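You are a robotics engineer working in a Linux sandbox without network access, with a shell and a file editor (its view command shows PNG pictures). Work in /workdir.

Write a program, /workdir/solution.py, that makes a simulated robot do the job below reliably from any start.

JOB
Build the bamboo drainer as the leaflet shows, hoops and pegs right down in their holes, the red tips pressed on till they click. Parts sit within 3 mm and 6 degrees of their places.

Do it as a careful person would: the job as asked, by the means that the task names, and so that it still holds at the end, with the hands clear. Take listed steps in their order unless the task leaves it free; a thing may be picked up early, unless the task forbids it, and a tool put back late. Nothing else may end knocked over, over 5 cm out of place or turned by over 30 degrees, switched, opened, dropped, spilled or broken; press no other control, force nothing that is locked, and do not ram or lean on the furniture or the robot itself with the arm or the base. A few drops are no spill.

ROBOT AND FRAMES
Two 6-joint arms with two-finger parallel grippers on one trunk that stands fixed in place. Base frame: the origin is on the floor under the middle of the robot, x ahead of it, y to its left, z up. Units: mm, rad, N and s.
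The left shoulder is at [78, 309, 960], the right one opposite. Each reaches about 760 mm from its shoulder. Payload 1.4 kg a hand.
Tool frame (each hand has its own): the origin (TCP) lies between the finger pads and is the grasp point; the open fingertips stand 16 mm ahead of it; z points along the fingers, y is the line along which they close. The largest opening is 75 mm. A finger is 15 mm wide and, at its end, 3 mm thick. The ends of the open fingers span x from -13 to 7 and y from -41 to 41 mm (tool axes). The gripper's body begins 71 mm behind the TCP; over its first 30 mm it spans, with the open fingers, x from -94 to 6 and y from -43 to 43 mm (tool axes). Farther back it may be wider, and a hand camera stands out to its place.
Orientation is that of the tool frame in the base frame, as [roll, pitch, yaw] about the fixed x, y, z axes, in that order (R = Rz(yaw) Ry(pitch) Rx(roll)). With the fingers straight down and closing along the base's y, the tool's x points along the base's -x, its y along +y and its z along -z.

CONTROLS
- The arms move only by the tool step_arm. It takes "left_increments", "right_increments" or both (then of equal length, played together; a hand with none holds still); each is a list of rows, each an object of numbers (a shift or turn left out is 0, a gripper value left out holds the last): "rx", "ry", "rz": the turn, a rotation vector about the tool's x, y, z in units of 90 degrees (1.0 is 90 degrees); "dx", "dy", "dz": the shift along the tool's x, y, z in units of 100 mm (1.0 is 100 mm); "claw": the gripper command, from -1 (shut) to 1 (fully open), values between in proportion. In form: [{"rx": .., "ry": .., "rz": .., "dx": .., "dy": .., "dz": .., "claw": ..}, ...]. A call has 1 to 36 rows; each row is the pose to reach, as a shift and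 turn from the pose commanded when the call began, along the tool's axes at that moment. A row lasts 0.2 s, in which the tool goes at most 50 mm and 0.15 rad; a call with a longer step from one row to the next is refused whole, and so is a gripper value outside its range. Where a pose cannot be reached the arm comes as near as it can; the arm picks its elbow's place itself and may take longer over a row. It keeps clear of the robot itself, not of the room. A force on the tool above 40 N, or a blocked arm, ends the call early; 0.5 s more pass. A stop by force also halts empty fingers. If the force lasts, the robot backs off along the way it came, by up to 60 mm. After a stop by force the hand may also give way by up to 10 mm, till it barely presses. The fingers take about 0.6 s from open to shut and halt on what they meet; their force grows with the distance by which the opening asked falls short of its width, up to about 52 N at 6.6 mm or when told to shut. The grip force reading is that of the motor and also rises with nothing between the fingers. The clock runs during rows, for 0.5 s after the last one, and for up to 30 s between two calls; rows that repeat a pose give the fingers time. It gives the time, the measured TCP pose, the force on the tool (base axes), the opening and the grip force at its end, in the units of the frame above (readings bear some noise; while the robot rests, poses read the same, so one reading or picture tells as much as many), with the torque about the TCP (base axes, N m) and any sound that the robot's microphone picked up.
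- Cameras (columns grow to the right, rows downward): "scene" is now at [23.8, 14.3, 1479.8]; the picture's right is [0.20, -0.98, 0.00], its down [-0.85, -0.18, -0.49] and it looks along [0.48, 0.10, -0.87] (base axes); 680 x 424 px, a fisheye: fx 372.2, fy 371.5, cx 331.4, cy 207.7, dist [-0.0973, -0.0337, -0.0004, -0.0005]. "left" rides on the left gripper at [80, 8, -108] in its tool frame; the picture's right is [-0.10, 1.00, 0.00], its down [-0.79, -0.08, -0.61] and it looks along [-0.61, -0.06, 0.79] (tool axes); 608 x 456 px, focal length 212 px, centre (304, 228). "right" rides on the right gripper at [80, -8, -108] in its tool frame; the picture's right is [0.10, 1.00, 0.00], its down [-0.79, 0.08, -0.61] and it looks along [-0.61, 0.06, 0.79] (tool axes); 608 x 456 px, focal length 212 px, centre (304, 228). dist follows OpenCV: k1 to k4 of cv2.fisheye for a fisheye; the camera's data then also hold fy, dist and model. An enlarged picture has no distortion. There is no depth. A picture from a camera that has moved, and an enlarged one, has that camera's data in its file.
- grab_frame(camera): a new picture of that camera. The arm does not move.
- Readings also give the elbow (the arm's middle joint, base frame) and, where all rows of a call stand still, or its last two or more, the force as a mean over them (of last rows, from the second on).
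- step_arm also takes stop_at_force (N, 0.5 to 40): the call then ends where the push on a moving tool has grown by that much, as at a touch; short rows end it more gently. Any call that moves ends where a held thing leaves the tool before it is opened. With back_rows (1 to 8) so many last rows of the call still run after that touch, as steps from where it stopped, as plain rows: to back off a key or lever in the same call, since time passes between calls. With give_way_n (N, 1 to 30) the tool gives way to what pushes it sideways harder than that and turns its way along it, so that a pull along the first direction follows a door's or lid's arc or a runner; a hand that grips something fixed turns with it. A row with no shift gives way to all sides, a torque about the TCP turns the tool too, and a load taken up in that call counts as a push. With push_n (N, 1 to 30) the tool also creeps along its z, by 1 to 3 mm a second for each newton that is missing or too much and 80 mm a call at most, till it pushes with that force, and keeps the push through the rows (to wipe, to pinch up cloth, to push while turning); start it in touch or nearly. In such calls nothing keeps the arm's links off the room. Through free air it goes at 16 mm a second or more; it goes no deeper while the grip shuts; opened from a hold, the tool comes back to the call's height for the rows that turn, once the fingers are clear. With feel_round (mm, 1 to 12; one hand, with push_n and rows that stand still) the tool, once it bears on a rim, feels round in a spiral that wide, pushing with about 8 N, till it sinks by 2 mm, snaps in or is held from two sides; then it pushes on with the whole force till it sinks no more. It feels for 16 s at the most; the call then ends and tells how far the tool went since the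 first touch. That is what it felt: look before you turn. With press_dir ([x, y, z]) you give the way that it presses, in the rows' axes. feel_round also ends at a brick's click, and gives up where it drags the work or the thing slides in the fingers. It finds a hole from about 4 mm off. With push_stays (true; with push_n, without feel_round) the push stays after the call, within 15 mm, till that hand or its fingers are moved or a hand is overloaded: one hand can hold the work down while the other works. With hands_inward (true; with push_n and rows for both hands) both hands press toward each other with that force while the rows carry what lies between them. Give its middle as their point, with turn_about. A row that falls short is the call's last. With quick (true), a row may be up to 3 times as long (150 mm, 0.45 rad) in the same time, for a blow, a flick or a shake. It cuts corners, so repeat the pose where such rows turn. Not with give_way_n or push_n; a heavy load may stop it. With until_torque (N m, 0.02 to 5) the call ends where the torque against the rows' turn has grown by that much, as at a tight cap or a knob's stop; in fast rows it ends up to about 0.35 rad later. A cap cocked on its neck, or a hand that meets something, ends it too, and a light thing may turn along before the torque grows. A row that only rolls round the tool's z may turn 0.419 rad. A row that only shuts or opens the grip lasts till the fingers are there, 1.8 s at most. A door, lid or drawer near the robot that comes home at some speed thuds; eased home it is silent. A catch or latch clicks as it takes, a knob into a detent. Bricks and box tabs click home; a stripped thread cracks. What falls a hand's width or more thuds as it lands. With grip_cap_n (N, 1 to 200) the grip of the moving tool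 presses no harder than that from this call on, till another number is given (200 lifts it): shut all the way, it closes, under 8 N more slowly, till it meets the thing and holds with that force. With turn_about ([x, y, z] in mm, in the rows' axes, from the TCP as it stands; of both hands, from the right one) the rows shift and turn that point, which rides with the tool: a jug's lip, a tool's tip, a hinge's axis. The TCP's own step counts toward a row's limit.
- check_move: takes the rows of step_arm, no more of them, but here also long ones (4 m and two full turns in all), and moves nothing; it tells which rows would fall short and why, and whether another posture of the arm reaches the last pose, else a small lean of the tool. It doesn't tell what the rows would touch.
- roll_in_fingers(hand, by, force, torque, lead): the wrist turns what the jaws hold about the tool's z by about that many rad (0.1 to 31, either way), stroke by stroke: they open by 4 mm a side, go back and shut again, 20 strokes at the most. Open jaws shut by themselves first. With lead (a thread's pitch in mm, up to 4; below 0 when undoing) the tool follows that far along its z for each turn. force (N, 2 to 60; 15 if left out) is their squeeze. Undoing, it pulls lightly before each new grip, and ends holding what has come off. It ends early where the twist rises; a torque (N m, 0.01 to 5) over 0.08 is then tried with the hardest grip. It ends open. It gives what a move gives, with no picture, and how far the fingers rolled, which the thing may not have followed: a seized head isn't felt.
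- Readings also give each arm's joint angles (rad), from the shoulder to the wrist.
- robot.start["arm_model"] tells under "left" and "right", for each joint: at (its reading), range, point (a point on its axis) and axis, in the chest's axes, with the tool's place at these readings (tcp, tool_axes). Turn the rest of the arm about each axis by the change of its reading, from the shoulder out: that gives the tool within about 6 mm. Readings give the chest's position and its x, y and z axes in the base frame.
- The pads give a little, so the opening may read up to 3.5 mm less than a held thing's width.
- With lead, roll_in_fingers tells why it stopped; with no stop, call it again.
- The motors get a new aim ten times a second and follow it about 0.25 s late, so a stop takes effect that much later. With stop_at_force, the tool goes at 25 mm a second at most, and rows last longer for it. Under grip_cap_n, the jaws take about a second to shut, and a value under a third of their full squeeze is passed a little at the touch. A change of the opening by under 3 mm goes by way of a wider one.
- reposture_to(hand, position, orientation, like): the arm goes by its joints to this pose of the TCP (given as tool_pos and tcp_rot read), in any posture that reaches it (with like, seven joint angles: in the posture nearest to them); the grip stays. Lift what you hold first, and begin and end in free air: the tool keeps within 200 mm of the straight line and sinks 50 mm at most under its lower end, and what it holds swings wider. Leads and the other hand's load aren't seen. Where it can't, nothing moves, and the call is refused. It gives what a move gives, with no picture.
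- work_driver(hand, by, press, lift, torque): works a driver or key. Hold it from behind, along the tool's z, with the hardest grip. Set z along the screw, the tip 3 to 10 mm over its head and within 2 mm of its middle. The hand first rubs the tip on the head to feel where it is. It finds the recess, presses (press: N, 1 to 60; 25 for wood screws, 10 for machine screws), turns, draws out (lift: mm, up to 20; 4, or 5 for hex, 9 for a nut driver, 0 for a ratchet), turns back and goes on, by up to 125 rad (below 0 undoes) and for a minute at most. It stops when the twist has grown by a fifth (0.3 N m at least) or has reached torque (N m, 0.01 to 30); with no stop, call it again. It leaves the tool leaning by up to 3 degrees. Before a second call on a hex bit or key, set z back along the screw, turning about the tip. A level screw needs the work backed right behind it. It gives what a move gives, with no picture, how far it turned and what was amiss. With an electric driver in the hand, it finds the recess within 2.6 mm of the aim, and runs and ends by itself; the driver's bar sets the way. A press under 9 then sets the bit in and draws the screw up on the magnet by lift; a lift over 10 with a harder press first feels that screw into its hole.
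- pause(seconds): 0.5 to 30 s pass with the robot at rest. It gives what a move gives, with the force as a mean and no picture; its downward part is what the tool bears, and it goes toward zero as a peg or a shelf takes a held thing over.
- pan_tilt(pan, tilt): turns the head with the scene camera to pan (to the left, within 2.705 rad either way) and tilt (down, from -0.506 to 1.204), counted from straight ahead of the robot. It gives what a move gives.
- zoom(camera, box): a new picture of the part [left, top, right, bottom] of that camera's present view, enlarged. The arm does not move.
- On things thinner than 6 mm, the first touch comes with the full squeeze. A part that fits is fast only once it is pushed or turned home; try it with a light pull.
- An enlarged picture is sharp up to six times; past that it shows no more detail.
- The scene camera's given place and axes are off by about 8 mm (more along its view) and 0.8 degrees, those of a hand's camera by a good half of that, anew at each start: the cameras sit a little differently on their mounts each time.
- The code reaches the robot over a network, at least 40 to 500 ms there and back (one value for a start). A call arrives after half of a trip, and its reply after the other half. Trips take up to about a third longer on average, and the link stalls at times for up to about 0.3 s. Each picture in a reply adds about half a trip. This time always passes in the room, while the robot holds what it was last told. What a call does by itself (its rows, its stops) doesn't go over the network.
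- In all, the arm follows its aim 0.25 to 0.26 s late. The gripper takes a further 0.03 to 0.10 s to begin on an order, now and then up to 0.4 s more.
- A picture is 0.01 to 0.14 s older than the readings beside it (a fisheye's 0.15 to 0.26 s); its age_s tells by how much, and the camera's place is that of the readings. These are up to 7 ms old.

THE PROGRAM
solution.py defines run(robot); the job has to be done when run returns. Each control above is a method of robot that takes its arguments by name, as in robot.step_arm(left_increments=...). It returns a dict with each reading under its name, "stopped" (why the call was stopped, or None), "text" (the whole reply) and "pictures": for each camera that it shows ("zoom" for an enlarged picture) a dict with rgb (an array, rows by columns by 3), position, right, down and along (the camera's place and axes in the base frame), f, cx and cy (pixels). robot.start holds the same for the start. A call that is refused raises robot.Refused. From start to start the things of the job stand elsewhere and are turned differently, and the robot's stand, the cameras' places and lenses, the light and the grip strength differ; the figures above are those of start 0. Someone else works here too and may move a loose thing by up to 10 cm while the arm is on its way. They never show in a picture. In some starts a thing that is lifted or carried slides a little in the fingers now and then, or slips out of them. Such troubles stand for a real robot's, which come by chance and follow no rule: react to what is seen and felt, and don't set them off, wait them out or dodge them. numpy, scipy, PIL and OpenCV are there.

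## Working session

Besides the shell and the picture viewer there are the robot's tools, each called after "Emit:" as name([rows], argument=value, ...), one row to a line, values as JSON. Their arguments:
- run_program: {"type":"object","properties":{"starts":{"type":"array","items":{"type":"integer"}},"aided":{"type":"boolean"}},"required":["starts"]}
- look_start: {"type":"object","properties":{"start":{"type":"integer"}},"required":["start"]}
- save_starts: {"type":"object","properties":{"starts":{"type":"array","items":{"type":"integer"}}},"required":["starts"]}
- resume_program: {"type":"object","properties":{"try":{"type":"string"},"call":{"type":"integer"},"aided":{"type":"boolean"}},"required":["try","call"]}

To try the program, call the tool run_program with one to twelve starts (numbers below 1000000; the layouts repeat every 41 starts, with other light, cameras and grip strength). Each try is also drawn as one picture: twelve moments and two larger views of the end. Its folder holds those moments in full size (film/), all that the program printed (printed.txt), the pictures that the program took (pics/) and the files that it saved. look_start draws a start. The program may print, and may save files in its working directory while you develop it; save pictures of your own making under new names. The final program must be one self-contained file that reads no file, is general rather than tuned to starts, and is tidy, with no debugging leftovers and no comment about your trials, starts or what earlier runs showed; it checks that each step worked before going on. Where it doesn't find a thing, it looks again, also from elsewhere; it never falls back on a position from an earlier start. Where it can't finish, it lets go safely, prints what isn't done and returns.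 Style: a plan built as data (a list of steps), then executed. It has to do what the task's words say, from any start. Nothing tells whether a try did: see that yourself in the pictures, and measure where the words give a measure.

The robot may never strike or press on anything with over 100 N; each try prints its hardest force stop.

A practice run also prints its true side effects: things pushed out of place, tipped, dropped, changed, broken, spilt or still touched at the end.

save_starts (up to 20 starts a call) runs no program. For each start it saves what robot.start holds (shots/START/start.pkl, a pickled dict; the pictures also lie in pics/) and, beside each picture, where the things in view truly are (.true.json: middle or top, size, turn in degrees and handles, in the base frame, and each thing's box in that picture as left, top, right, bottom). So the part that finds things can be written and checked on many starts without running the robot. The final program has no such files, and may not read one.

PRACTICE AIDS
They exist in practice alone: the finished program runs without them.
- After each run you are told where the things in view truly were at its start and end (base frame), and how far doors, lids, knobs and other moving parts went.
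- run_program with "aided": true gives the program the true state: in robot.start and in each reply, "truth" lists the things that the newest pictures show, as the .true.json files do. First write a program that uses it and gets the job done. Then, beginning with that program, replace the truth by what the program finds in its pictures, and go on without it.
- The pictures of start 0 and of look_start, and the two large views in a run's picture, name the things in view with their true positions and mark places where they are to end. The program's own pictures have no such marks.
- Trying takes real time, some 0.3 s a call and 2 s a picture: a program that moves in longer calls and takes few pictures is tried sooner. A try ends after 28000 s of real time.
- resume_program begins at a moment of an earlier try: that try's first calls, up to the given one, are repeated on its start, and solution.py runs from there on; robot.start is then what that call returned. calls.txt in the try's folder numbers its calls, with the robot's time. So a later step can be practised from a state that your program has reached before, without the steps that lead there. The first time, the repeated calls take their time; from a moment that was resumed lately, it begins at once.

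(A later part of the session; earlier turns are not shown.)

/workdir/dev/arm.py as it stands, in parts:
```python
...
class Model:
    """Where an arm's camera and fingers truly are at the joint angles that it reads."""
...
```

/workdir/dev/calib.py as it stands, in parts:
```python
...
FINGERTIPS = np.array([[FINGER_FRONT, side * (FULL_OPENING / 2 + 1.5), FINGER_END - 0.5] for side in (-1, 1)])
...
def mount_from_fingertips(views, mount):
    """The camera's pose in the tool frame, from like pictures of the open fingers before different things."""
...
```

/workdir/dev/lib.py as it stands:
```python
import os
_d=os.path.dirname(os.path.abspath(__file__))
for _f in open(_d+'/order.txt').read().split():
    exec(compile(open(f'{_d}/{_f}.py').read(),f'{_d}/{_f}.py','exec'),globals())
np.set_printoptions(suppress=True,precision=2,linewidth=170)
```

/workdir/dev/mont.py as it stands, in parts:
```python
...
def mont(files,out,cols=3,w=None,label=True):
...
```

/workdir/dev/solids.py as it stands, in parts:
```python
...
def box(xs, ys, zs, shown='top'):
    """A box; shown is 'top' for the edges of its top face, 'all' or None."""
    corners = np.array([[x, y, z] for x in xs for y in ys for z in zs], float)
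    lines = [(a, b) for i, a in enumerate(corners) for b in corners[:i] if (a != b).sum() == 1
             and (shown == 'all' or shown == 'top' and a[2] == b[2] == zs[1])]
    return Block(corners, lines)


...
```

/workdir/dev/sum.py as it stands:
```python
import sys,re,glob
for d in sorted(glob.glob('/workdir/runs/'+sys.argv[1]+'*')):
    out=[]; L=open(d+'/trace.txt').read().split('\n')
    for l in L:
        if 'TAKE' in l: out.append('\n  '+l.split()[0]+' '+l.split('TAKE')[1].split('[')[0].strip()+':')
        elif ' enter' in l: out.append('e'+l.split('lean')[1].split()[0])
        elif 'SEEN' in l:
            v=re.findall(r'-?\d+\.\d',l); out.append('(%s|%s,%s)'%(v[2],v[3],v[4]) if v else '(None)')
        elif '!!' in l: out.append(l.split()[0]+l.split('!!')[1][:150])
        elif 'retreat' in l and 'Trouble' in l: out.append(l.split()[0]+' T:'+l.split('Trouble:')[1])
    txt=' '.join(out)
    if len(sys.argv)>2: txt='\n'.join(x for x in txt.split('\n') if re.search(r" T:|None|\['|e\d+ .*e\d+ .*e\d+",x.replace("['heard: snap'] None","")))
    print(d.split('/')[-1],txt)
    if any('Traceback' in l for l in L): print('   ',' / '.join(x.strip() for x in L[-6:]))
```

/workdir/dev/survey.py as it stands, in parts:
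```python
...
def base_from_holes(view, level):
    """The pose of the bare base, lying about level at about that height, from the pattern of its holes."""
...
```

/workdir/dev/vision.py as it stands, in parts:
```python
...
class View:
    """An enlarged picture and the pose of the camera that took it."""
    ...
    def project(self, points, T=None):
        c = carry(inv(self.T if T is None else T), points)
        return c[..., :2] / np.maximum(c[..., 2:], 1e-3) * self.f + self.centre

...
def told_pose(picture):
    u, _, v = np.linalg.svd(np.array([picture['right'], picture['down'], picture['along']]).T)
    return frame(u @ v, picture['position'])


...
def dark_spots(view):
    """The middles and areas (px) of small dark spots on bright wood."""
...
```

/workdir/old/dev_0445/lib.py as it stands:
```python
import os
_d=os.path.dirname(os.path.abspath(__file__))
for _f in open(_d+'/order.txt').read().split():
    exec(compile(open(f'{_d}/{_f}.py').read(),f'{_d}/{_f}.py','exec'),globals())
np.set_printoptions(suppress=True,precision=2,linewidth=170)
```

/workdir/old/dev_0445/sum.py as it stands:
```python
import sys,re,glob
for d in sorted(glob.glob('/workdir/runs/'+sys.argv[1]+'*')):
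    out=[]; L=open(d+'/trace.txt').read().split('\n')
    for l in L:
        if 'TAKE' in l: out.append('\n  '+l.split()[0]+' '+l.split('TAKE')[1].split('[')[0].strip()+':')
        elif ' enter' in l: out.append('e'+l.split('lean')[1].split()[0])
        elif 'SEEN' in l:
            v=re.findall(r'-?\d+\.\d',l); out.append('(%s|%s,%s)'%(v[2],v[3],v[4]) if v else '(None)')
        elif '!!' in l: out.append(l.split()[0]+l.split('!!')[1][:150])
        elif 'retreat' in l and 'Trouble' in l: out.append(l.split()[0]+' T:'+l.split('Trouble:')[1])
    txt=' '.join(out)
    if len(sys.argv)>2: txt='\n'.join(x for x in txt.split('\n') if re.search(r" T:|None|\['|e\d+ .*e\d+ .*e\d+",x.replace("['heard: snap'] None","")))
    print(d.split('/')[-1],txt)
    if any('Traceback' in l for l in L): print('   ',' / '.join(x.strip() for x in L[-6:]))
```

Emit:
run_program(starts=[10,11,12,13,14,15,16,17,18,19,1,2], aided=true)

```text
start 10: the program ran to its end; ended at 1532 s after 1044 calls; force stops 0; side effects: none; picture: runs/023_start10/film.png
truly, at the start (base frame, mm): drainer base middle [483.0, 67.0, 758.0], turned -91.0 degrees; tall plate hoop middle [458.0, 393.0, 801.0], turned -81.0 degrees; tall plate hoop middle [471.0, 306.0, 801.0], turned -81.0 degrees; low plate hoop middle [451.0, 437.0, 783.0], turned -81.0 degrees; low plate hoop middle [465.0, 350.0, 783.0], turned -81.0 degrees; cutlery cup middle [557.0, 435.0, 805.0], turned -162.0 degrees; long cup peg middle [569.0, -182.0, 810.0], turned -82.0 degrees; long cup peg middle [579.0, -251.0, 810.0], turned -82.0 degrees; short cup peg middle [505.0, -192.0, 790.0], turned -82.0 degrees; short cup peg middle [515.0, -261.0, 790.0], turned -82.0 degrees; peg tip middle [440.0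, -201.0, 770.0], turned 98.0 degrees; peg tip middle [446.0, -301.0, 770.0], turned -30.0 degrees; peg tip middle [402.0, -207.0, 770.0], turned 63.0 degrees; peg tip middle [410.0, -309.0, 770.0], turned 104.0 degrees; hoop packing middle [521.0, 381.0, 750.0], turned -81.0 degrees; peg packing middle [490.0, -229.0, 750.0], turned -82.0 degrees
truly, at the end (base frame, mm): drainer base middle [483.0, 67.0, 758.0], turned -91.0 degrees; tall plate hoop middle [485.0, 171.0, 805.0], turned -91.0 degrees; tall plate hoop middle [486.0, 205.0, 805.0], turned -91.0 degrees; low plate hoop middle [485.0, 141.0, 787.0], turned -91.0 degrees; low plate hoop middle [484.0, 109.0, 787.0], turned -92.0 degrees; cutlery cup middle [482.0, -58.0, 810.0], turned 134.0 degrees; cup divider middle [483.0, -59.0, 824.0], turned 88.0 degrees; long cup peg middle [534.0, -6.0, 814.0], turned -32.0 degrees; long cup peg middle [535.0, 61.0, 814.0], turned -50.0 degrees; short cup peg middle [435.0, 63.0, 794.0], turned 159.0 degrees; short cup peg middle [515.0, -317.0, 761.0], turned 42.0 degrees; peg tip middle [437.0, -201.0, 770.0], turned 98.0 degrees; peg tip middle [443.0, -301.0, 770.0], turned -30.0 degrees; peg tip middle [399.0, -207.0, 770.0], turned 63.0 degrees; peg tip middle [407.0, -308.0, 770.0], turned 104.0 degrees
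Once more: the hand does not see the cup where it was.
Once more: the hand does not see the cup between its fingers.
Once more: the hand does not see the cup between its fingers.
Once more: the short peg does not go into its place.
Once more: the short peg does not go into its place.
IndexError: list index out of range

start 11: the program ran to its end; ended at 1284 s after 911 calls; force stops 0; side effects: none; picture: runs/023_start11/film.png
truly, at the start (base frame, mm): drainer base middle [482.0, 30.0, 758.0], turned -8.0 degrees; tall plate hoop middle [411.0, 404.0, 801.0], turned -92.0 degrees; tall plate hoop middle [408.0, 316.0, 801.0], turned -92.0 degrees; low plate hoop middle [413.0, 448.0, 783.0], turned -92.0 degrees; low plate hoop middle [409.0, 360.0, 783.0], turned -92.0 degrees; cutlery cup middle [515.0, 424.0, 805.0], turned 137.0 degrees; cup divider middle [567.0, 310.0, 815.0], turned -73.0 degrees; long cup peg middle [529.0, -165.0, 810.0], turned -79.0 degrees; long cup peg middle [542.0, -234.0, 810.0], turned -79.0 degrees; short cup peg middle [465.0, -178.0, 790.0], turned -79.0 degrees; short cup peg middle [479.0, -246.0, 790.0], turned -79.0 degrees; peg tip middle [402.0, -190.0, 770.0], turned 101.0 degrees; peg tip middle [415.0, -259.0, 770.0], turned 101.0 degrees; peg tip middle [350.0, -200.0, 770.0], turned 101.0 degrees; peg tip middle [354.0, -283.0, 770.0], turned -29.0 degrees; peg packing middle [452.0, -216.0, 750.0], turned -79.0 degrees
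truly, at the end (base frame, mm): drainer base middle [482.0, 30.0, 758.0], turned -8.0 degrees; tall plate hoop middle [345.0, 49.0, 805.0], turned 172.0 degrees; tall plate hoop middle [377.0, 44.0, 805.0], turned 172.0 degrees; low plate hoop middle [408.0, 40.0, 787.0], turned 172.0 degrees; low plate hoop middle [440.0, 36.0, 787.0], turned 172.0 degrees; cutlery cup middle [604.0, 16.0, 810.0], turned 120.0 degrees; cup divider middle [605.0, 16.0, 824.0], turned -98.0 degrees; long cup peg middle [493.0, 82.0, 814.0], turned -64.0 degrees; long cup peg middle [559.0, 72.0, 814.0], turned -63.0 degrees; short cup peg middle [480.0, -18.0, 794.0], turned -66.0 degrees; short cup peg middle [547.0, -27.0, 794.0], turned -60.0 degrees; peg tip middle [493.0, 82.0, 883.0], turned 65.0 degrees; peg tip middle [560.0, 72.0, 883.0], turned -174.0 degrees; peg tip middle [547.0, -27.0, 843.0], turned 175.0 degrees; peg tip middle [480.0, -18.0, 843.0], turned 38.0 degrees
Once more: the short peg has not stayed right down.
Once more: the short peg has not stayed right down.
Once more: the hand does not see the red tip where it was.
The drainer is built.

start 12: the program ran to its end; ended at 1560 s after 1009 calls; force stops 0; side effects: none; picture: runs/023_start12/film.png
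truly, at the start (base frame, mm): drainer base middle [529.0, -75.0, 758.0], turned 99.0 degrees; tall plate hoop middle [421.0, 264.0, 801.0], turned -87.0 degrees; tall plate hoop middle [426.0, 176.0, 801.0], turned -87.0 degrees; low plate hoop middle [419.0, 308.0, 783.0], turned -87.0 degrees; low plate hoop middle [424.0, 220.0, 783.0], turned -87.0 degrees; cutlery cup middle [522.0, 305.0, 805.0], turned 53.0 degrees; cup divider middle [560.0, 204.0, 815.0], turned -87.0 degrees; long cup peg middle [571.0, -370.0, 810.0], turned -95.0 degrees; long cup peg middle [565.0, -440.0, 810.0], turned -95.0 degrees; short cup peg middle [506.0, -364.0, 790.0], turned -95.0 degrees; short cup peg middle [500.0, -434.0, 790.0], turned -95.0 degrees; peg tip middle [441.0, -358.0, 770.0], turned 85.0 degrees; peg tip middle [438.0, -442.0, 770.0], turned 66.0 degrees; peg tip middle [390.0, -353.0, 770.0], turned 85.0 degrees; peg tip middle [383.0, -423.0, 770.0], turned 85.0 degrees; peg packing middle [483.0, -397.0, 750.0], turned -95.0 degrees
truly, at the end (base frame, mm): drainer base middle [529.0, -75.0, 758.0], turned 99.0 degrees; tall plate hoop middle [551.0, -211.0, 805.0], turned -81.0 degrees; tall plate hoop middle [546.0, -177.0, 805.0], turned -81.0 degrees; low plate hoop middle [542.0, -148.0, 787.0], turned -81.0 degrees; low plate hoop middle [537.0, -118.0, 787.0], turned -81.0 degrees; cutlery cup middle [507.0, 46.0, 810.0], turned 169.0 degrees; cup divider middle [508.0, 45.0, 824.0], turned -81.0 degrees; long cup peg middle [466.0, -13.0, 814.0], turned -41.0 degrees; long cup peg middle [477.0, -79.0, 814.0], turned -50.0 degrees; short cup peg middle [576.0, -62.0, 794.0], turned -60.0 degrees; short cup peg middle [565.0, 4.0, 794.0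], turned 7.0 degrees; peg tip middle [576.0, -62.0, 843.0], turned 75.0 degrees; peg tip middle [565.0, 4.0, 843.0], turned 54.0 degrees; peg tip middle [466.0, -13.0, 883.0], turned 95.0 degrees; peg tip middle [477.0, -79.0, 883.0], turned 75.0 degrees
Once more: the short peg does not go into its place.
The drainer is built.

start 13: the program ran to its end; ended at 585 s after 348 calls; force stops 0; side effects: none; picture: runs/023_start13/film.png
truly, at the start (base frame, mm): drainer base middle [427.0, 8.0, 758.0], turned 153.0 degrees; tall plate hoop middle [347.0, 346.0, 801.0], turned -90.0 degrees; tall plate hoop middle [347.0, 258.0, 801.0], turned -90.0 degrees; low plate hoop middle [347.0, 390.0, 783.0], turned -90.0 degrees; low plate hoop middle [347.0, 302.0, 783.0], turned -90.0 degrees; cutlery cup middle [453.0, 374.0, 805.0], turned 111.0 degrees; cup divider middle [492.0, 258.0, 815.0], turned -33.0 degrees; long cup peg middle [480.0, -228.0, 810.0], turned -72.0 degrees; long cup peg middle [502.0, -295.0, 810.0], turned -72.0 degrees; short cup peg middle [418.0, -249.0, 790.0], turned -72.0 degrees; short cup peg middle [440.0, -315.0, 790.0], turned -72.0 degrees; peg tip middle [357.0, -269.0, 770.0], turned 108.0 degrees; peg tip middle [379.0, -336.0, 770.0], turned 108.0 degrees; peg tip middle [307.0, -285.0, 770.0], turned 108.0 degrees; peg tip middle [343.0, -377.0, 770.0], turned 97.0 degrees; peg packing middle [410.0, -288.0, 750.0], turned -72.0 degrees
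truly, at the end (base frame, mm): drainer base middle [427.0, 8.0, 758.0], turned 153.0 degrees; tall plate hoop middle [347.0, 346.0, 801.0], turned -90.0 degrees; tall plate hoop middle [347.0, 258.0, 801.0], turned -90.0 degrees; low plate hoop middle [347.0, 390.0, 783.0], turned -90.0 degrees; low plate hoop middle [347.0, 302.0, 783.0], turned -90.0 degrees; cutlery cup middle [453.0, 374.0, 805.0], turned 111.0 degrees; cup divider middle [492.0, 258.0, 815.0], turned -33.0 degrees; long cup peg middle [480.0, -228.0, 810.0], turned -72.0 degrees; long cup peg middle [502.0, -295.0, 810.0], turned -72.0 degrees; short cup peg middle [418.0, -249.0, 790.0], turned -72.0 degrees; short cup peg middle [440.0, -315.0, 790.0], turned -72.0 degrees; peg tip middle [357.0, -269.0, 770.0], turned 108.0 degrees; peg tip middle [379.0, -336.0, 770.0], turned 108.0 degrees; peg tip middle [307.0, -285.0, 770.0], turned 108.0 degrees; peg tip middle [343.0, -377.0, 770.0], turned 97.0 degrees
Once more: the right hand could not make out the base or its own fingers.
Once more: the right hand could not make out the base or its own fingers.
Once more: the right hand could not make out the base or its own fingers.
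Once more: the right hand could not make out the base or its own fingers.
Stopped: the right hand could not make out the base or its own fingers.
Not done: step 2, a tall hoop.
Not done: step 2, a tall hoop.
Not done: step 3, a low hoop.
Not done: step 3, a low hoop.
Not done: step 4, a cup.
Not done: step 5, a divider.
Not done: step 6, a long peg.
Not done: step 6, a long peg.
Not done: step 7, a short peg.
Not done: step 7, a short peg.
Not done: step 8, a red tip.
Not done: step 8, a red tip.
Not done: step 8, a red tip.
Not done: step 8, a red tip.

start 14: the program ran to its end; ended at 1430 s after 837 calls; force stops 0; side effects: none; picture: runs/023_start14/film.png
truly, at the start (base frame, mm): drainer base middle [561.0, -20.0, 758.0], turned 97.0 degrees; tall plate hoop middle [523.0, 306.0, 801.0], turned -92.0 degrees; tall plate hoop middle [521.0, 218.0, 801.0], turned -92.0 degrees; low plate hoop middle [525.0, 350.0, 783.0], turned -92.0 degrees; low plate hoop middle [522.0, 262.0, 783.0], turned -92.0 degrees; cutlery cup middle [679.0, 343.0, 805.0], turned 91.0 degrees; cup divider middle [640.0, 264.0, 815.0], turned -60.0 degrees; long cup peg middle [601.0, -299.0, 810.0], turned -79.0 degrees; long cup peg middle [615.0, -367.0, 810.0], turned -79.0 degrees; short cup peg middle [537.0, -312.0, 790.0], turned -79.0 degrees; short cup peg middle [551.0, -380.0, 790.0], turned -79.0 degrees; peg tip middle [500.0, -405.0, 770.0], turned -126.0 degrees; peg tip middle [422.0, -335.0, 770.0], turned 101.0 degrees; peg tip middle [436.0, -403.0, 770.0], turned 101.0 degrees; peg packing middle [524.0, -350.0, 750.0], turned -79.0 degrees; hoop packing middle [583.0, 282.0, 750.0], turned -92.0 degrees
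truly, at the end (base frame, mm): drainer base middle [561.0, -20.0, 758.0], turned 97.0 degrees; tall plate hoop middle [578.0, -155.0, 805.0], turned -83.0 degrees; tall plate hoop middle [575.0, -125.0, 805.0], turned -83.0 degrees; low plate hoop middle [566.0, -63.0, 787.0], turned -83.0 degrees; low plate hoop middle [571.0, -95.0, 787.0], turned -83.0 degrees; cutlery cup middle [542.0, 103.0, 810.0], turned 64.0 degrees; cup divider middle [543.0, 103.0, 824.0], turned -86.0 degrees; long cup peg middle [500.0, 44.0, 814.0], turned -43.0 degrees; long cup peg middle [509.0, -22.0, 814.0], turned -44.0 degrees; short cup peg middle [608.0, -9.0, 794.0], turned -25.0 degrees; short cup peg middle [599.0, 57.0, 794.0], turned -66.0 degrees; peg tip middle [608.0, -9.0, 843.0], turned -79.0 degrees; peg tip middle [599.0, 57.0, 843.0], turned -109.0 degrees; peg tip middle [509.0, -22.0, 883.0], turned 89.0 degrees; peg tip middle [500.0, 44.0, 883.0], turned 99.0 degrees
The drainer is built.

start 15: the program ran to its end; ended at 1607 s after 898 calls; force stops 0; side effects: none; picture: runs/023_start15/film.png
truly, at the start (base frame, mm): drainer base middle [449.0, -113.0, 758.0], turned 86.0 degrees; tall plate hoop middle [445.0, 223.0, 801.0], turned -95.0 degrees; tall plate hoop middle [437.0, 136.0, 801.0], turned -95.0 degrees; low plate hoop middle [450.0, 267.0, 783.0], turned -95.0 degrees; low plate hoop middle [441.0, 180.0, 783.0], turned -95.0 degrees; cutlery cup middle [582.0, 234.0, 805.0], turned -95.0 degrees; cup divider middle [575.0, 123.0, 815.0], turned 50.0 degrees; long cup peg middle [570.0, -365.0, 810.0], turned -84.0 degrees; long cup peg middle [577.0, -434.0, 810.0], turned -84.0 degrees; short cup peg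 middle [505.0, -371.0, 790.0], turned -84.0 degrees; short cup peg middle [512.0, -441.0, 790.0], turned -84.0 degrees; peg tip middle [425.0, -353.0, 770.0], turned 113.0 degrees; peg tip middle [447.0, -447.0, 770.0], turned 96.0 degrees; peg tip middle [389.0, -382.0, 770.0], turned 96.0 degrees; peg tip middle [396.0, -452.0, 770.0], turned 96.0 degrees; peg packing middle [489.0, -408.0, 750.0], turned -84.0 degrees
truly, at the end (base frame, mm): drainer base middle [449.0, -113.0, 758.0], turned 86.0 degrees; tall plate hoop middle [441.0, -221.0, 805.0], turned -94.0 degrees; tall plate hoop middle [438.0, -251.0, 805.0], turned -95.0 degrees; low plate hoop middle [444.0, -187.0, 787.0], turned -94.0 degrees; low plate hoop middle [446.0, -155.0, 787.0], turned -94.0 degrees; cutlery cup middle [457.0, 11.0, 810.0], turned -129.0 degrees; cup divider middle [456.0, 11.0, 824.0], turned -5.0 degrees; long cup peg middle [403.0, -37.0, 814.0], turned -55.0 degrees; long cup peg middle [398.0, -104.0, 814.0], turned -45.0 degrees; short cup peg middle [498.0, -112.0, 794.0], turned 145.0 degrees; short cup peg middle [503.0, -45.0, 794.0], turned -51.0 degrees; peg tip middle [498.0, -111.0, 843.0], turned 120.0 degrees; peg tip middle [403.0, -37.0, 883.0], turned 162.0 degrees; peg tip middle [398.0, -104.0, 883.0], turned 150.0 degrees; peg tip middle [503.0, -45.0, 843.0], turned 123.0 degrees
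Once more: the hand does not see the red tip where it was.
The drainer is built.

start 16: the program ran to its end; ended at 948 s after 671 calls; force stops 0; side effects: none; picture: runs/023_start16/film.png
truly, at the start (base frame, mm): drainer base middle [419.0, 35.0, 758.0], turned -81.0 degrees; tall plate hoop middle [338.0, 371.0, 801.0], turned -91.0 degrees; tall plate hoop middle [337.0, 283.0, 801.0], turned -91.0 degrees; low plate hoop middle [339.0, 415.0, 783.0], turned -91.0 degrees; low plate hoop middle [337.0, 327.0, 783.0], turned -91.0 degrees; cutlery cup middle [474.0, 392.0, 805.0], turned -91.0 degrees; cup divider middle [502.0, 303.0, 815.0], turned 114.0 degrees; long cup peg middle [479.0, -208.0, 810.0], turned -91.0 degrees; long cup peg middle [478.0, -278.0, 810.0], turned -91.0 degrees; short cup peg middle [414.0, -207.0, 790.0], turned -91.0 degrees; short cup peg middle [413.0, -277.0, 790.0], turned -91.0 degrees; peg tip middle [373.0, -210.0, 770.0], turned 143.0 degrees; peg tip middle [353.0, -301.0, 770.0], turned 125.0 degrees; peg tip middle [292.0, -180.0, 770.0], turned 2.0 degrees; peg tip middle [296.0, -276.0, 770.0], turned 89.0 degrees; peg packing middle [394.0, -242.0, 750.0], turned -91.0 degrees
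truly, at the end (base frame, mm): drainer base middle [419.0, 35.0, 758.0], turned -81.0 degrees; tall plate hoop middle [399.0, 169.0, 805.0], turned -81.0 degrees; tall plate hoop middle [404.0, 140.0, 805.0], turned -82.0 degrees; low plate hoop middle [408.0, 108.0, 787.0], turned -81.0 degrees; low plate hoop middle [413.0, 77.0, 787.0], turned -81.0 degrees; cutlery cup middle [440.0, -88.0, 810.0], turned -150.0 degrees; cup divider middle [440.0, -89.0, 824.0], turned 99.0 degrees; long cup peg middle [482.0, -28.0, 814.0], turned -82.0 degrees; long cup peg middle [471.0, 38.0, 814.0], turned -52.0 degrees; short cup peg middle [383.0, -43.0, 794.0], turned 1.0 degrees; short cup peg middle [373.0, 23.0, 794.0], turned -142.0 degrees; peg tip middle [471.0, 38.0, 883.0], turned 103.0 degrees; peg tip middle [482.0, -28.0, 883.0], turned -166.0 degrees; peg tip middle [373.0, 23.0, 843.0], turned 121.0 degrees; peg tip middle [383.0, -43.0, 843.0], turned -142.0 degrees
The drainer is built.

start 17: the program ran to its end; ended at 1074 s after 805 calls; force stops 0; side effects: none; picture: runs/023_start17/film.png
truly, at the start (base frame, mm): drainer base middle [479.0, -111.0, 758.0], turned -91.0 degrees; tall plate hoop middle [419.0, 209.0, 801.0], turned -80.0 degrees; tall plate hoop middle [434.0, 122.0, 801.0], turned -80.0 degrees; low plate hoop middle [411.0, 252.0, 783.0], turned -80.0 degrees; low plate hoop middle [427.0, 166.0, 783.0], turned -80.0 degrees; cutlery cup middle [522.0, 226.0, 805.0], turned 29.0 degrees; cup divider middle [581.0, 141.0, 815.0], turned -81.0 degrees; long cup peg middle [545.0, -412.0, 810.0], turned -90.0 degrees; long cup peg middle [545.0, -482.0, 810.0], turned -90.0 degrees; short cup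 peg middle [480.0, -412.0, 790.0], turned -90.0 degrees; short cup peg middle [480.0, -482.0, 790.0], turned -90.0 degrees; peg tip middle [415.0, -411.0, 770.0], turned 90.0 degrees; peg tip middle [415.0, -481.0, 770.0], turned 90.0 degrees; peg tip middle [363.0, -411.0, 770.0], turned 90.0 degrees; peg tip middle [363.0, -481.0, 770.0], turned 90.0 degrees; hoop packing middle [482.0, 198.0, 750.0], turned -80.0 degrees
truly, at the end (base frame, mm): drainer base middle [479.0, -111.0, 758.0], turned -91.0 degrees; tall plate hoop middle [480.0, -3.0, 805.0], turned -91.0 degrees; tall plate hoop middle [480.0, 25.0, 805.0], turned -91.0 degrees; low plate hoop middle [480.0, -36.0, 787.0], turned -90.0 degrees; low plate hoop middle [480.0, -67.0, 787.0], turned -91.0 degrees; cutlery cup middle [479.0, -235.0, 810.0], turned 24.0 degrees; cup divider middle [478.0, -235.0, 824.0], turned -91.0 degrees; long cup peg middle [531.0, -116.0, 814.0], turned -59.0 degrees; long cup peg middle [530.0, -183.0, 814.0], turned -60.0 degrees; short cup peg middle [431.0, -115.0, 794.0], turned -140.0 degrees; short cup peg middle [483.0, -480.0, 791.0], turned -78.0 degrees; peg tip middle [416.0, -408.0, 770.0], turned 91.0 degrees; peg tip middle [416.0, -478.0, 770.0], turned 90.0 degrees; peg tip middle [364.0, -409.0, 770.0], turned 91.0 degrees; peg tip middle [364.0, -479.0, 770.0], turned 90.0 degrees; peg packing middle [461.0, -443.0, 750.0], turned -90.0 degrees
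Once more: the fingers closed to 0 mm on the short peg.
Once more: the fingers closed to 0 mm on the short peg.
Once more: the fingers closed to 0 mm on the short peg.
Once more: the fingers closed to 0 mm on the short peg.
Stopped: the fingers closed to 0 mm on the short peg.
Not done: step 7, a short peg.
Not done: step 8, a red tip.
Not done: step 8, a red tip.
Not done: step 8, a red tip.
Not done: step 8, a red tip.

start 18: the program ran to its end; ended at 1194 s after 852 calls; force stops 0; side effects: none; picture: runs/023_start18/film.png
truly, at the start (base frame, mm): drainer base middle [490.0, -132.0, 758.0], turned 11.0 degrees; tall plate hoop middle [409.0, 190.0, 801.0], turned -93.0 degrees; tall plate hoop middle [404.0, 102.0, 801.0], turned -93.0 degrees; low plate hoop middle [411.0, 234.0, 783.0], turned -93.0 degrees; low plate hoop middle [407.0, 146.0, 783.0], turned -93.0 degrees; cutlery cup middle [520.0, 203.0, 805.0], turned -68.0 degrees; cup divider middle [540.0, 116.0, 815.0], turned -93.0 degrees; long cup peg middle [538.0, -447.0, 810.0], turned -84.0 degrees; short cup peg middle [465.0, -385.0, 790.0], turned -84.0 degrees; short cup peg middle [473.0, -454.0, 790.0], turned -84.0 degrees; peg tip middle [401.0, -392.0, 770.0], turned 96.0 degrees; peg tip middle [408.0, -461.0, 770.0], turned 96.0 degrees; peg tip middle [349.0, -398.0, 770.0], turned 96.0 degrees; peg tip middle [360.0, -496.0, 770.0], turned 96.0 degrees; peg packing middle [449.0, -422.0, 750.0], turned -84.0 degrees; hoop packing middle [468.0, 165.0, 750.0], turned -93.0 degrees
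truly, at the end (base frame, mm): drainer base middle [490.0, -132.0, 758.0], turned 11.0 degrees; tall plate hoop middle [386.0, -152.0, 805.0], turned -169.0 degrees; tall plate hoop middle [354.0, -158.0, 805.0], turned -169.0 degrees; low plate hoop middle [417.0, -147.0, 787.0], turned -169.0 degrees; low plate hoop middle [449.0, -140.0, 787.0], turned -168.0 degrees; cutlery cup middle [612.0, -106.0, 810.0], turned -122.0 degrees; cup divider middle [613.0, -107.0, 824.0], turned -78.0 degrees; long cup peg middle [550.0, -67.0, 814.0], turned -20.0 degrees; long cup peg middle [485.0, -80.0, 814.0], turned -39.0 degrees; short cup peg middle [570.0, -165.0, 794.0], turned 110.0 degrees; short cup peg middle [504.0, -178.0, 794.0], turned 172.0 degrees; peg tip middle [401.0, -391.0, 770.0], turned 97.0 degrees; peg tip middle [550.0, -67.0, 883.0], turned 99.0 degrees; peg tip middle [349.0, -397.0, 770.0], turned 97.0 degrees; peg tip middle [360.0, -495.0, 770.0], turned 96.0 degrees; peg packing middle [449.0, -421.0, 750.0], turned -83.0 degrees
Once more: the hand does not see the divider between its fingers.
Once more: the hand does not see the divider between its fingers.
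Once more: the hand does not see the red tip where it was.
Once more: the hand does not see the red tip where it was.
Once more: the hand does not see the red tip where it was.
Once more: the hand does not see the red tip where it was.
Stopped: the hand does not see the red tip where it was.
Not done: step 8, a red tip.
Not done: step 8, a red tip.
Not done: step 8, a red tip.

start 19: the program ran to its end; ended at 1552 s after 942 calls; force stops 0; side effects: none; picture: runs/023_start19/film.png
truly, at the start (base frame, mm): drainer base middle [461.0, 20.0, 758.0], turned 93.0 degrees; tall plate hoop middle [448.0, 369.0, 801.0], turned -73.0 degrees; tall plate hoop middle [474.0, 285.0, 801.0], turned -73.0 degrees; low plate hoop middle [435.0, 411.0, 783.0], turned -73.0 degrees; low plate hoop middle [461.0, 327.0, 783.0], turned -73.0 degrees; cutlery cup middle [569.0, 455.0, 805.0], turned -177.0 degrees; cup divider middle [597.0, 345.0, 815.0], turned -73.0 degrees; long cup peg middle [575.0, -228.0, 810.0], turned -93.0 degrees; long cup peg middle [572.0, -297.0, 810.0], turned -93.0 degrees; short cup peg middle [511.0, -224.0, 790.0], turned -93.0 degrees; short cup peg middle [507.0, -294.0, 790.0], turned -93.0 degrees; peg tip middle [460.0, -195.0, 770.0], turned -144.0 degrees; peg tip middle [453.0, -306.0, 770.0], turned -21.0 degrees; peg tip middle [394.0, -218.0, 770.0], turned 87.0 degrees; peg tip middle [409.0, -304.0, 770.0], turned -17.0 degrees; hoop packing middle [512.0, 366.0, 750.0], turned -73.0 degrees
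truly, at the end (base frame, mm): drainer base middle [461.0, 20.0, 758.0], turned 93.0 degrees; tall plate hoop middle [466.0, -88.0, 805.0], turned -87.0 degrees; tall plate hoop middle [467.0, -120.0, 805.0], turned -87.0 degrees; low plate hoop middle [463.0, -22.0, 787.0], turned -87.0 degrees; low plate hoop middle [464.0, -55.0, 787.0], turned -87.0 degrees; cutlery cup middle [453.0, 144.0, 810.0], turned 144.0 degrees; cup divider middle [454.0, 143.0, 824.0], turned -88.0 degrees; long cup peg middle [409.0, 23.0, 814.0], turned -58.0 degrees; long cup peg middle [406.0, 90.0, 814.0], turned -48.0 degrees; short cup peg middle [506.0, 94.0, 794.0], turned -74.0 degrees; short cup peg middle [509.0, 27.0, 794.0], turned -57.0 degrees; peg tip middle [506.0, 94.0, 843.0], turned -153.0 degrees; peg tip middle [409.0, 23.0, 883.0], turned 89.0 degrees; peg tip middle [406.0, 90.0, 883.0], turned 84.0 degrees
Once more: the right hand could not make out the base or its own fingers.
Once more: the right hand could not make out the base or its own fingers.
Once more: the right hand could not make out the base or its own fingers.
The drainer is built.

start 1: the program ran to its end; ended at 1420 s after 828 calls; force stops 0; side effects: none; picture: runs/023_start1/film.png
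truly, at the start (base frame, mm): drainer base middle [487.0, -4.0, 758.0], turned 42.0 degrees; tall plate hoop middle [435.0, 306.0, 801.0], turned -87.0 degrees; tall plate hoop middle [440.0, 218.0, 801.0], turned -87.0 degrees; low plate hoop middle [433.0, 350.0, 783.0], turned -87.0 degrees; low plate hoop middle [437.0, 262.0, 783.0], turned -87.0 degrees; cutlery cup middle [596.0, 329.0, 805.0], turned 62.0 degrees; cup divider middle [573.0, 246.0, 815.0], turned -87.0 degrees; long cup peg middle [569.0, -325.0, 810.0], turned -101.0 degrees; long cup peg middle [555.0, -394.0, 810.0], turned -101.0 degrees; short cup peg middle [492.0, -382.0, 790.0], turned -101.0 degrees; peg tip middle [428.0, -389.0, 770.0], turned -98.0 degrees; peg tip middle [426.0, -291.0, 770.0], turned 16.0 degrees; peg tip middle [377.0, -360.0, 770.0], turned 79.0 degrees; peg packing middle [479.0, -344.0, 750.0], turned -101.0 degrees; hoop packing middle [496.0, 287.0, 750.0], turned -87.0 degrees
truly, at the end (base frame, mm): drainer base middle [487.0, -4.0, 758.0], turned 42.0 degrees; tall plate hoop middle [382.0, -97.0, 805.0], turned -138.0 degrees; tall plate hoop middle [408.0, -74.0, 805.0], turned -138.0 degrees; low plate hoop middle [456.0, -32.0, 787.0], turned -138.0 degrees; low plate hoop middle [432.0, -53.0, 787.0], turned -138.0 degrees; cutlery cup middle [579.0, 80.0, 810.0], turned 39.0 degrees; cup divider middle [579.0, 79.0, 824.0], turned -139.0 degrees; long cup peg middle [456.0, 38.0, 814.0], turned -59.0 degrees; long cup peg middle [506.0, 83.0, 814.0], turned -79.0 degrees; short cup peg middle [523.0, -37.0, 794.0], turned -48.0 degrees; short cup peg middle [573.0, 8.0, 794.0], turned -127.0 degrees; peg tip middle [506.0, 83.0, 883.0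], turned 116.0 degrees; peg tip middle [456.0, 38.0, 883.0], turned 74.0 degrees
The drainer is built.

start 2: the program ran to its end; ended at 1638 s after 863 calls; force stops 0; side effects: none; picture: runs/023_start2/film.png
truly, at the start (base frame, mm): drainer base middle [431.0, 0.0, 758.0], turned -174.0 degrees; tall plate hoop middle [338.0, 257.0, 801.0], turned -80.0 degrees; tall plate hoop middle [353.0, 170.0, 801.0], turned -80.0 degrees; low plate hoop middle [331.0, 301.0, 783.0], turned -80.0 degrees; low plate hoop middle [345.0, 214.0, 783.0], turned -80.0 degrees; cutlery cup middle [473.0, 326.0, 805.0], turned -64.0 degrees; cup divider middle [458.0, 218.0, 815.0], turned 3.0 degrees; long cup peg middle [473.0, -320.0, 810.0], turned -83.0 degrees; long cup peg middle [482.0, -390.0, 810.0], turned -83.0 degrees; short cup peg middle [409.0, -329.0, 790.0], turned -83.0 degrees; short cup peg middle [418.0, -398.0, 790.0], turned -83.0 degrees; peg tip middle [347.0, -309.0, 770.0], turned 22.0 degrees; peg tip middle [379.0, -420.0, 770.0], turned 73.0 degrees; peg tip middle [293.0, -343.0, 770.0], turned 97.0 degrees; peg tip middle [302.0, -413.0, 770.0], turned 97.0 degrees; hoop packing middle [401.0, 246.0, 750.0], turned -80.0 degrees
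truly, at the end (base frame, mm): drainer base middle [431.0, 0.0, 758.0], turned -174.0 degrees; tall plate hoop middle [566.0, 14.0, 805.0], turned -174.0 degrees; tall plate hoop middle [536.0, 11.0, 805.0], turned -174.0 degrees; low plate hoop middle [504.0, 8.0, 787.0], turned -174.0 degrees; low plate hoop middle [472.0, 4.0, 787.0], turned -174.0 degrees; cutlery cup middle [307.0, -15.0, 810.0], turned -127.0 degrees; cup divider middle [307.0, -15.0, 824.0], turned 6.0 degrees; long cup peg middle [431.0, -52.0, 814.0], turned -34.0 degrees; long cup peg middle [364.0, -59.0, 814.0], turned -14.0 degrees; short cup peg middle [482.0, -334.0, 767.0], turned -82.0 degrees; short cup peg middle [354.0, 40.0, 794.0], turned -43.0 degrees; peg tip middle [353.0, -300.0, 770.0], turned 26.0 degrees; peg tip middle [378.0, -419.0, 770.0], turned 74.0 degrees; peg tip middle [291.0, -343.0, 770.0], turned 98.0 degrees; peg tip middle [301.0, -412.0, 770.0], turned 97.0 degrees; peg packing middle [392.0, -365.0, 750.0], turned -83.0 degrees
Once more: the hand does not see the short peg where it was.
Once more: the hand does not see the short peg where it was.
Once more: the hand does not see the short peg where it was.
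Once more: the hand does not see the short peg where it was.
Once more: the hand does not see the short peg where it was.
Once more: the hand does not see the short peg where it was.
Once more: the hand does not see the short peg where it was.
Once more: the hand does not see the short peg where it was.
Once more: the hand does not see the short peg where it was.
Stopped: the hand does not see the short peg where it was.
Not done: step 8, a red tip.
Not done: step 8, a red tip.
Not done: step 8, a red tip.
Not done: step 8, a red tip.
```

```bash
cd /workdir && python3 dev/sum.py 023 x | cut -c1-330
```

```text
023_start1   194 low hoop: e20 e21 e22 e21 (1.2|0.3,0.3) (0.4|-0.0,0.1) 
  396 long peg: e35 e35 e35 e36 (-0.0|0.1,-0.2) (0.1|0.1,0.0) 
  492 long peg: e26 e26 e25 e26 (0.3|0.1,0.1) (-0.5|-0.0,0.2) 
023_start10   269 cup: 273 T: the hand does not see the cup where it was 
  280 cup: 292 T: the hand does not see the cup between its fingers 299 T: the hand does not see the cup between its fingers 
  425 long peg: e40 e40 e41 e40 (-1.8|0.0,0.2) (-1.5|-0.5,0.2) 
  554 short peg: e11 e11 e11 e10 e11 e11 e10 e10 715 T: the short peg does not go into its place e11 e11 e11 e10 e11 e11 e10 e10 901 T: the short peg does not go into its place 
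  923 short peg: e11 e11 e11 e10 e11 (-3.1|-0.6,-0.6) (0.2|0.5,-0.1)
    File "solution.py", line 1626, in choose / look_around(bench, arms, candidates[0].holder or candidates[0]) / ~~~~~~~~~~^^^ / IndexError: list index out of range /  / 
023_start11   475 short peg: e24 e25 e26 e25 (0.8|1.0,-1.4) (0.2|0.2,-0.3) 
  563 short peg: e4 (0.2|-1.2,-0.6) (3.4|-0.7,-0.6) 600 T: the short peg has not stayed right down 
  605 short peg: e10 (0.8|0.2,-0.2) (3.7|-0.1,-0.1) 642 T: the short peg has not stayed right down 
  707 red tip: e43 e44 745 ['heard: snap', 'stopped in row 4 (right hand): the arm was blocked; the commanded pose is now the measured one'] stopped in row 4 (right hand): the  745 T: stopped in row 4 (right hand): the arm was blocked 
  861 red tip: 867 T: the hand does not see the red tip where it was 
023_start12   79 tall hoop: e59 e61 e61 (-0.1|1.1,-0.1) (-0.9|0.0,-0.2) 
  199 low hoop: e45 e44 e45 e45 (0.5|0.9,-0.0) (0.2|-0.1,0.1) 
  532 short peg: e35 e35 e35 e35 e35 e35 e35 e35 635 T: the short peg does not go into its place e34 e35 e35 e36 e36 (0.0|0.3,0.1) (-0.1|-0.7,0.2) 
  726 short peg: e31 e30 e30 e29 e30 e30 e31 e30 (-0.5|0.2,0.1) (-0.5|-0.6,0.0) 
023_start13 105 T: the right hand could not make out the base or its own fingers 166 T: the right hand could not make out the base or its own fingers 227 T: the right hand could not make out the base or its own fingers 288 T: the right hand could not make out the base or its own fingers 349 T: the right hand could not make out t
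023_start14   78 tall hoop: e59 e59 e60 (-0.6|0.8,0.0) (-0.8|-1.5,-0.1) 
  496 short peg: e45 e45 e45 e45 e45 e46 (-1.2|-0.7,1.2) (-0.9|-0.6,0.9) 
  692 red tip: e38 e38 e39 745 ['heard: snap'] None 
023_start15   79 tall hoop: e49 e50 e51 e51 e51 e51 e51 (-0.2|0.9,-0.2) (-0.4|0.1,0.2) 
  249 low hoop: e38 e39 e38 e39 (0.9|2.8,-0.6) (0.4|-0.2,0.1) 
  577 short peg: e5 e5 e5 (-0.9|-0.7,-0.2) (-0.1|-0.6,-0.0) 
  642 short peg: e0 e0 e0 (-0.2|0.3,0.1) (1.0|0.0,0.3) 
  712 red tip: 718 T: the hand does not see the red tip where it was 
023_start16 
023_start17   161 low hoop: e24 e25 e25 e25 (0.5|-0.8,0.1) (0.5|-2.5,0.1) 
  327 divider: e60 (1.7|0.3,-0.6) (2.7|-0.1,0.1) e59 (3.3|0.2,-0.4) (3.1|-0.2,0.0) e59 (2.2|0.1,-0.2) (2.4|0.0,-0.2) e59 (3.0|0.3,-0.5) (3.7|0.2,-0.4) e59 (None) (None) e60 (1.6|0.0,-0.2) (1.8|-0.2,0.3) e61 (1.5|0.2,0.0) (-0.1|-1.1,-1.0) 
  727 short peg: 736 T: the fingers closed to 0 mm on the short peg 
  743 short peg: 754 T: the fingers closed to 0 mm on the short peg 
  761 short peg: 770 T: the fingers closed to 0 mm on the short peg 
  777 short peg: 786 T: the fingers closed to 0 mm on the short peg 
  793 short peg: 801 T: the fingers closed to 0 mm on the short peg
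023_start18   172 low hoop: e32 e34 e36 e39 e43 e45 e44 e45 (1.9|-0.8,2.0) 314 ['stopped in row 4 (left hand): the arm was blocked; the commanded pose is now the measured one'] stopped in row 4 (left hand): the arm was blocked;  314 T: stopped in row 4 (left hand): the arm was blocked (0.2|0.7,0.6) (0.5|0.1,0.2) 
  443 divider: e60 484 T: the hand does not see the divider between its fingers e61 511 T: the hand does not see the divider between its fingers 
  528 divider: e61 (None) (1.3|0.2,-0.1) (-0.2|0.2,0.1) 
  810 red tip: 814 T: the hand does not see the red tip where it was 
  819 red tip: 823 T: the hand does not see the red tip where it was 
  828 red tip: 832 T: the hand does not see the red tip where it was 
  837 red tip: 841 T: the hand does not see the red tip where it was 
  846 red tip: 850 T: the hand does not see the red tip where it was
023_start19 109 T: the right hand could not make out the base or its own fingers 170 T: the right hand could not make out the base or its own fingers 231 T: the right hand could not make out the base or its own fingers 
  266 tall hoop: e32 e33 e33 (-0.1|2.2,-0.2) (-0.5|2.9,0.2) 
023_start2   560 red tip: e5 e6 591 T: the hand does not see the short peg where it was 593 ['heard: thud'] None e5 610 T: the hand does not see the short peg where it was 
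  629 red tip: e5 651 T: the hand does not see the short peg where it was e5 671 T: the hand does not see the short peg where it was 
  688 red tip: e5 711 T: the hand does not see the short peg where it was e5 729 T: the hand does not see the short peg where it was 
  749 red tip: e5 772 T: the hand does not see the short peg where it was e5 792 T: the hand does not see the short peg where it was 
  811 red tip: e5 834 T: the hand does not see the short peg where it was e5 853 T: the hand does not see the short peg where it was
```

```bash
cd /workdir && cat > dev/cal5.py <<'E'
import sys; sys.path.insert(0,'dev')
from lib import *; from logs import Log
L=Log('runs/'+sys.argv[1]); side=sys.argv[2]; m=Model({**L.log[0][2]},side)
fv=[]; out=[]
for n in sorted(L.meta)[:int(sys.argv[3])]:
    i,c,p=L.meta[n]
    if L.log[i][1].get('camera')!=side: continue
    p=L.pic(n); v=View(p,told_pose(p)); box=L.log[i][1]['box']
    s=dark_spots(v); T=base_from_holes(v,765)
    out.append('%d:%s/%d/%s'%(n,box[2]-box[0],len(s),'ok' if T is not None else '-'))
print(' '.join(out))
E
python3 dev/cal5.py 023_start13 right 55;python3 dev/cal5.py 023_start19 right 55
```

```text
23:216/12/ok 24:168/10/ok 25:302/12/ok 26:168/21/- 27:254/13/ok 28:168/21/- 29:212/14/ok 30:168/10/- 31:177/12/ok 32:168/9/- 33:239/12/ok 34:168/4/- 35:211/11/ok 36:168/7/- 37:266/12/ok 38:168/10/- 39:202/12/ok 40:168/6/- 41:189/12/ok 42:168/18/- 43:228/12/ok 44:168/6/- 45:240/12/ok 46:168/17/- 47:192/12/ok 48:168/4/- 49:154/11/ok 50:168/11/ok 54:217/12/ok
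26:237/14/ok 27:168/11/- 28:249/12/ok 29:168/5/- 30:273/9/- 31:168/4/- 32:266/13/ok 33:168/10/- 34:195/12/ok 35:168/11/- 36:175/12/ok 37:168/9/- 38:180/12/ok 39:168/6/- 40:207/12/ok 41:168/6/- 42:199/12/ok 43:168/8/- 44:188/12/ok 45:168/8/- 46:209/12/ok 47:168/7/- 48:193/12/ok 49:168/9/ok 50:172/12/ok 51:168/9/- 52:233/12/ok 53:168/8/-
```

```bash
cd /workdir && cat > dev/cal6.py <<'E'
import sys; sys.path.insert(0,'dev')
from lib import *; from logs import Log; from mont import mont
L=Log('runs/'+sys.argv[1]); side=sys.argv[2]; m=Model({**L.log[0][2]},side)
ns=[n for n in sorted(L.meta) if L.log[L.meta[n][0]][1].get('camera')==side][1:2*int(sys.argv[3]):2]
views=[View(L.pic(n),told_pose(L.pic(n))) for n in ns]
light=np.max([v.tones[...,0] for v in views],0)
dark=(light<(np.percentile(light,4)+np.percentile(light,60))/2).astype(np.uint8)
ims=[v.rgb for v in views[:3]]+[np.dstack([light.astype(np.uint8)]*3),np.dstack([dark*255]*3)]
for p in views[0].project(FINGERTIPS,m.told_mount): cv2.circle(ims[-1],tuple(p.astype(int)),4,(255,0,0),-1)
print([ (v.f,v.centre) for v in views[:4]], mount_from_fingertips(views,m.told_mount))
mont(ims,'/tmp/a.png',3,450,False)
E
python3 dev/cal6.py 023_start13 right 6
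```

```text
[(769.1, array([304. , 318.5])), (769.1, array([304. , 318.5])), (769.1, array([304. , 318.5])), (769.1, array([304. , 318.5]))] None
```

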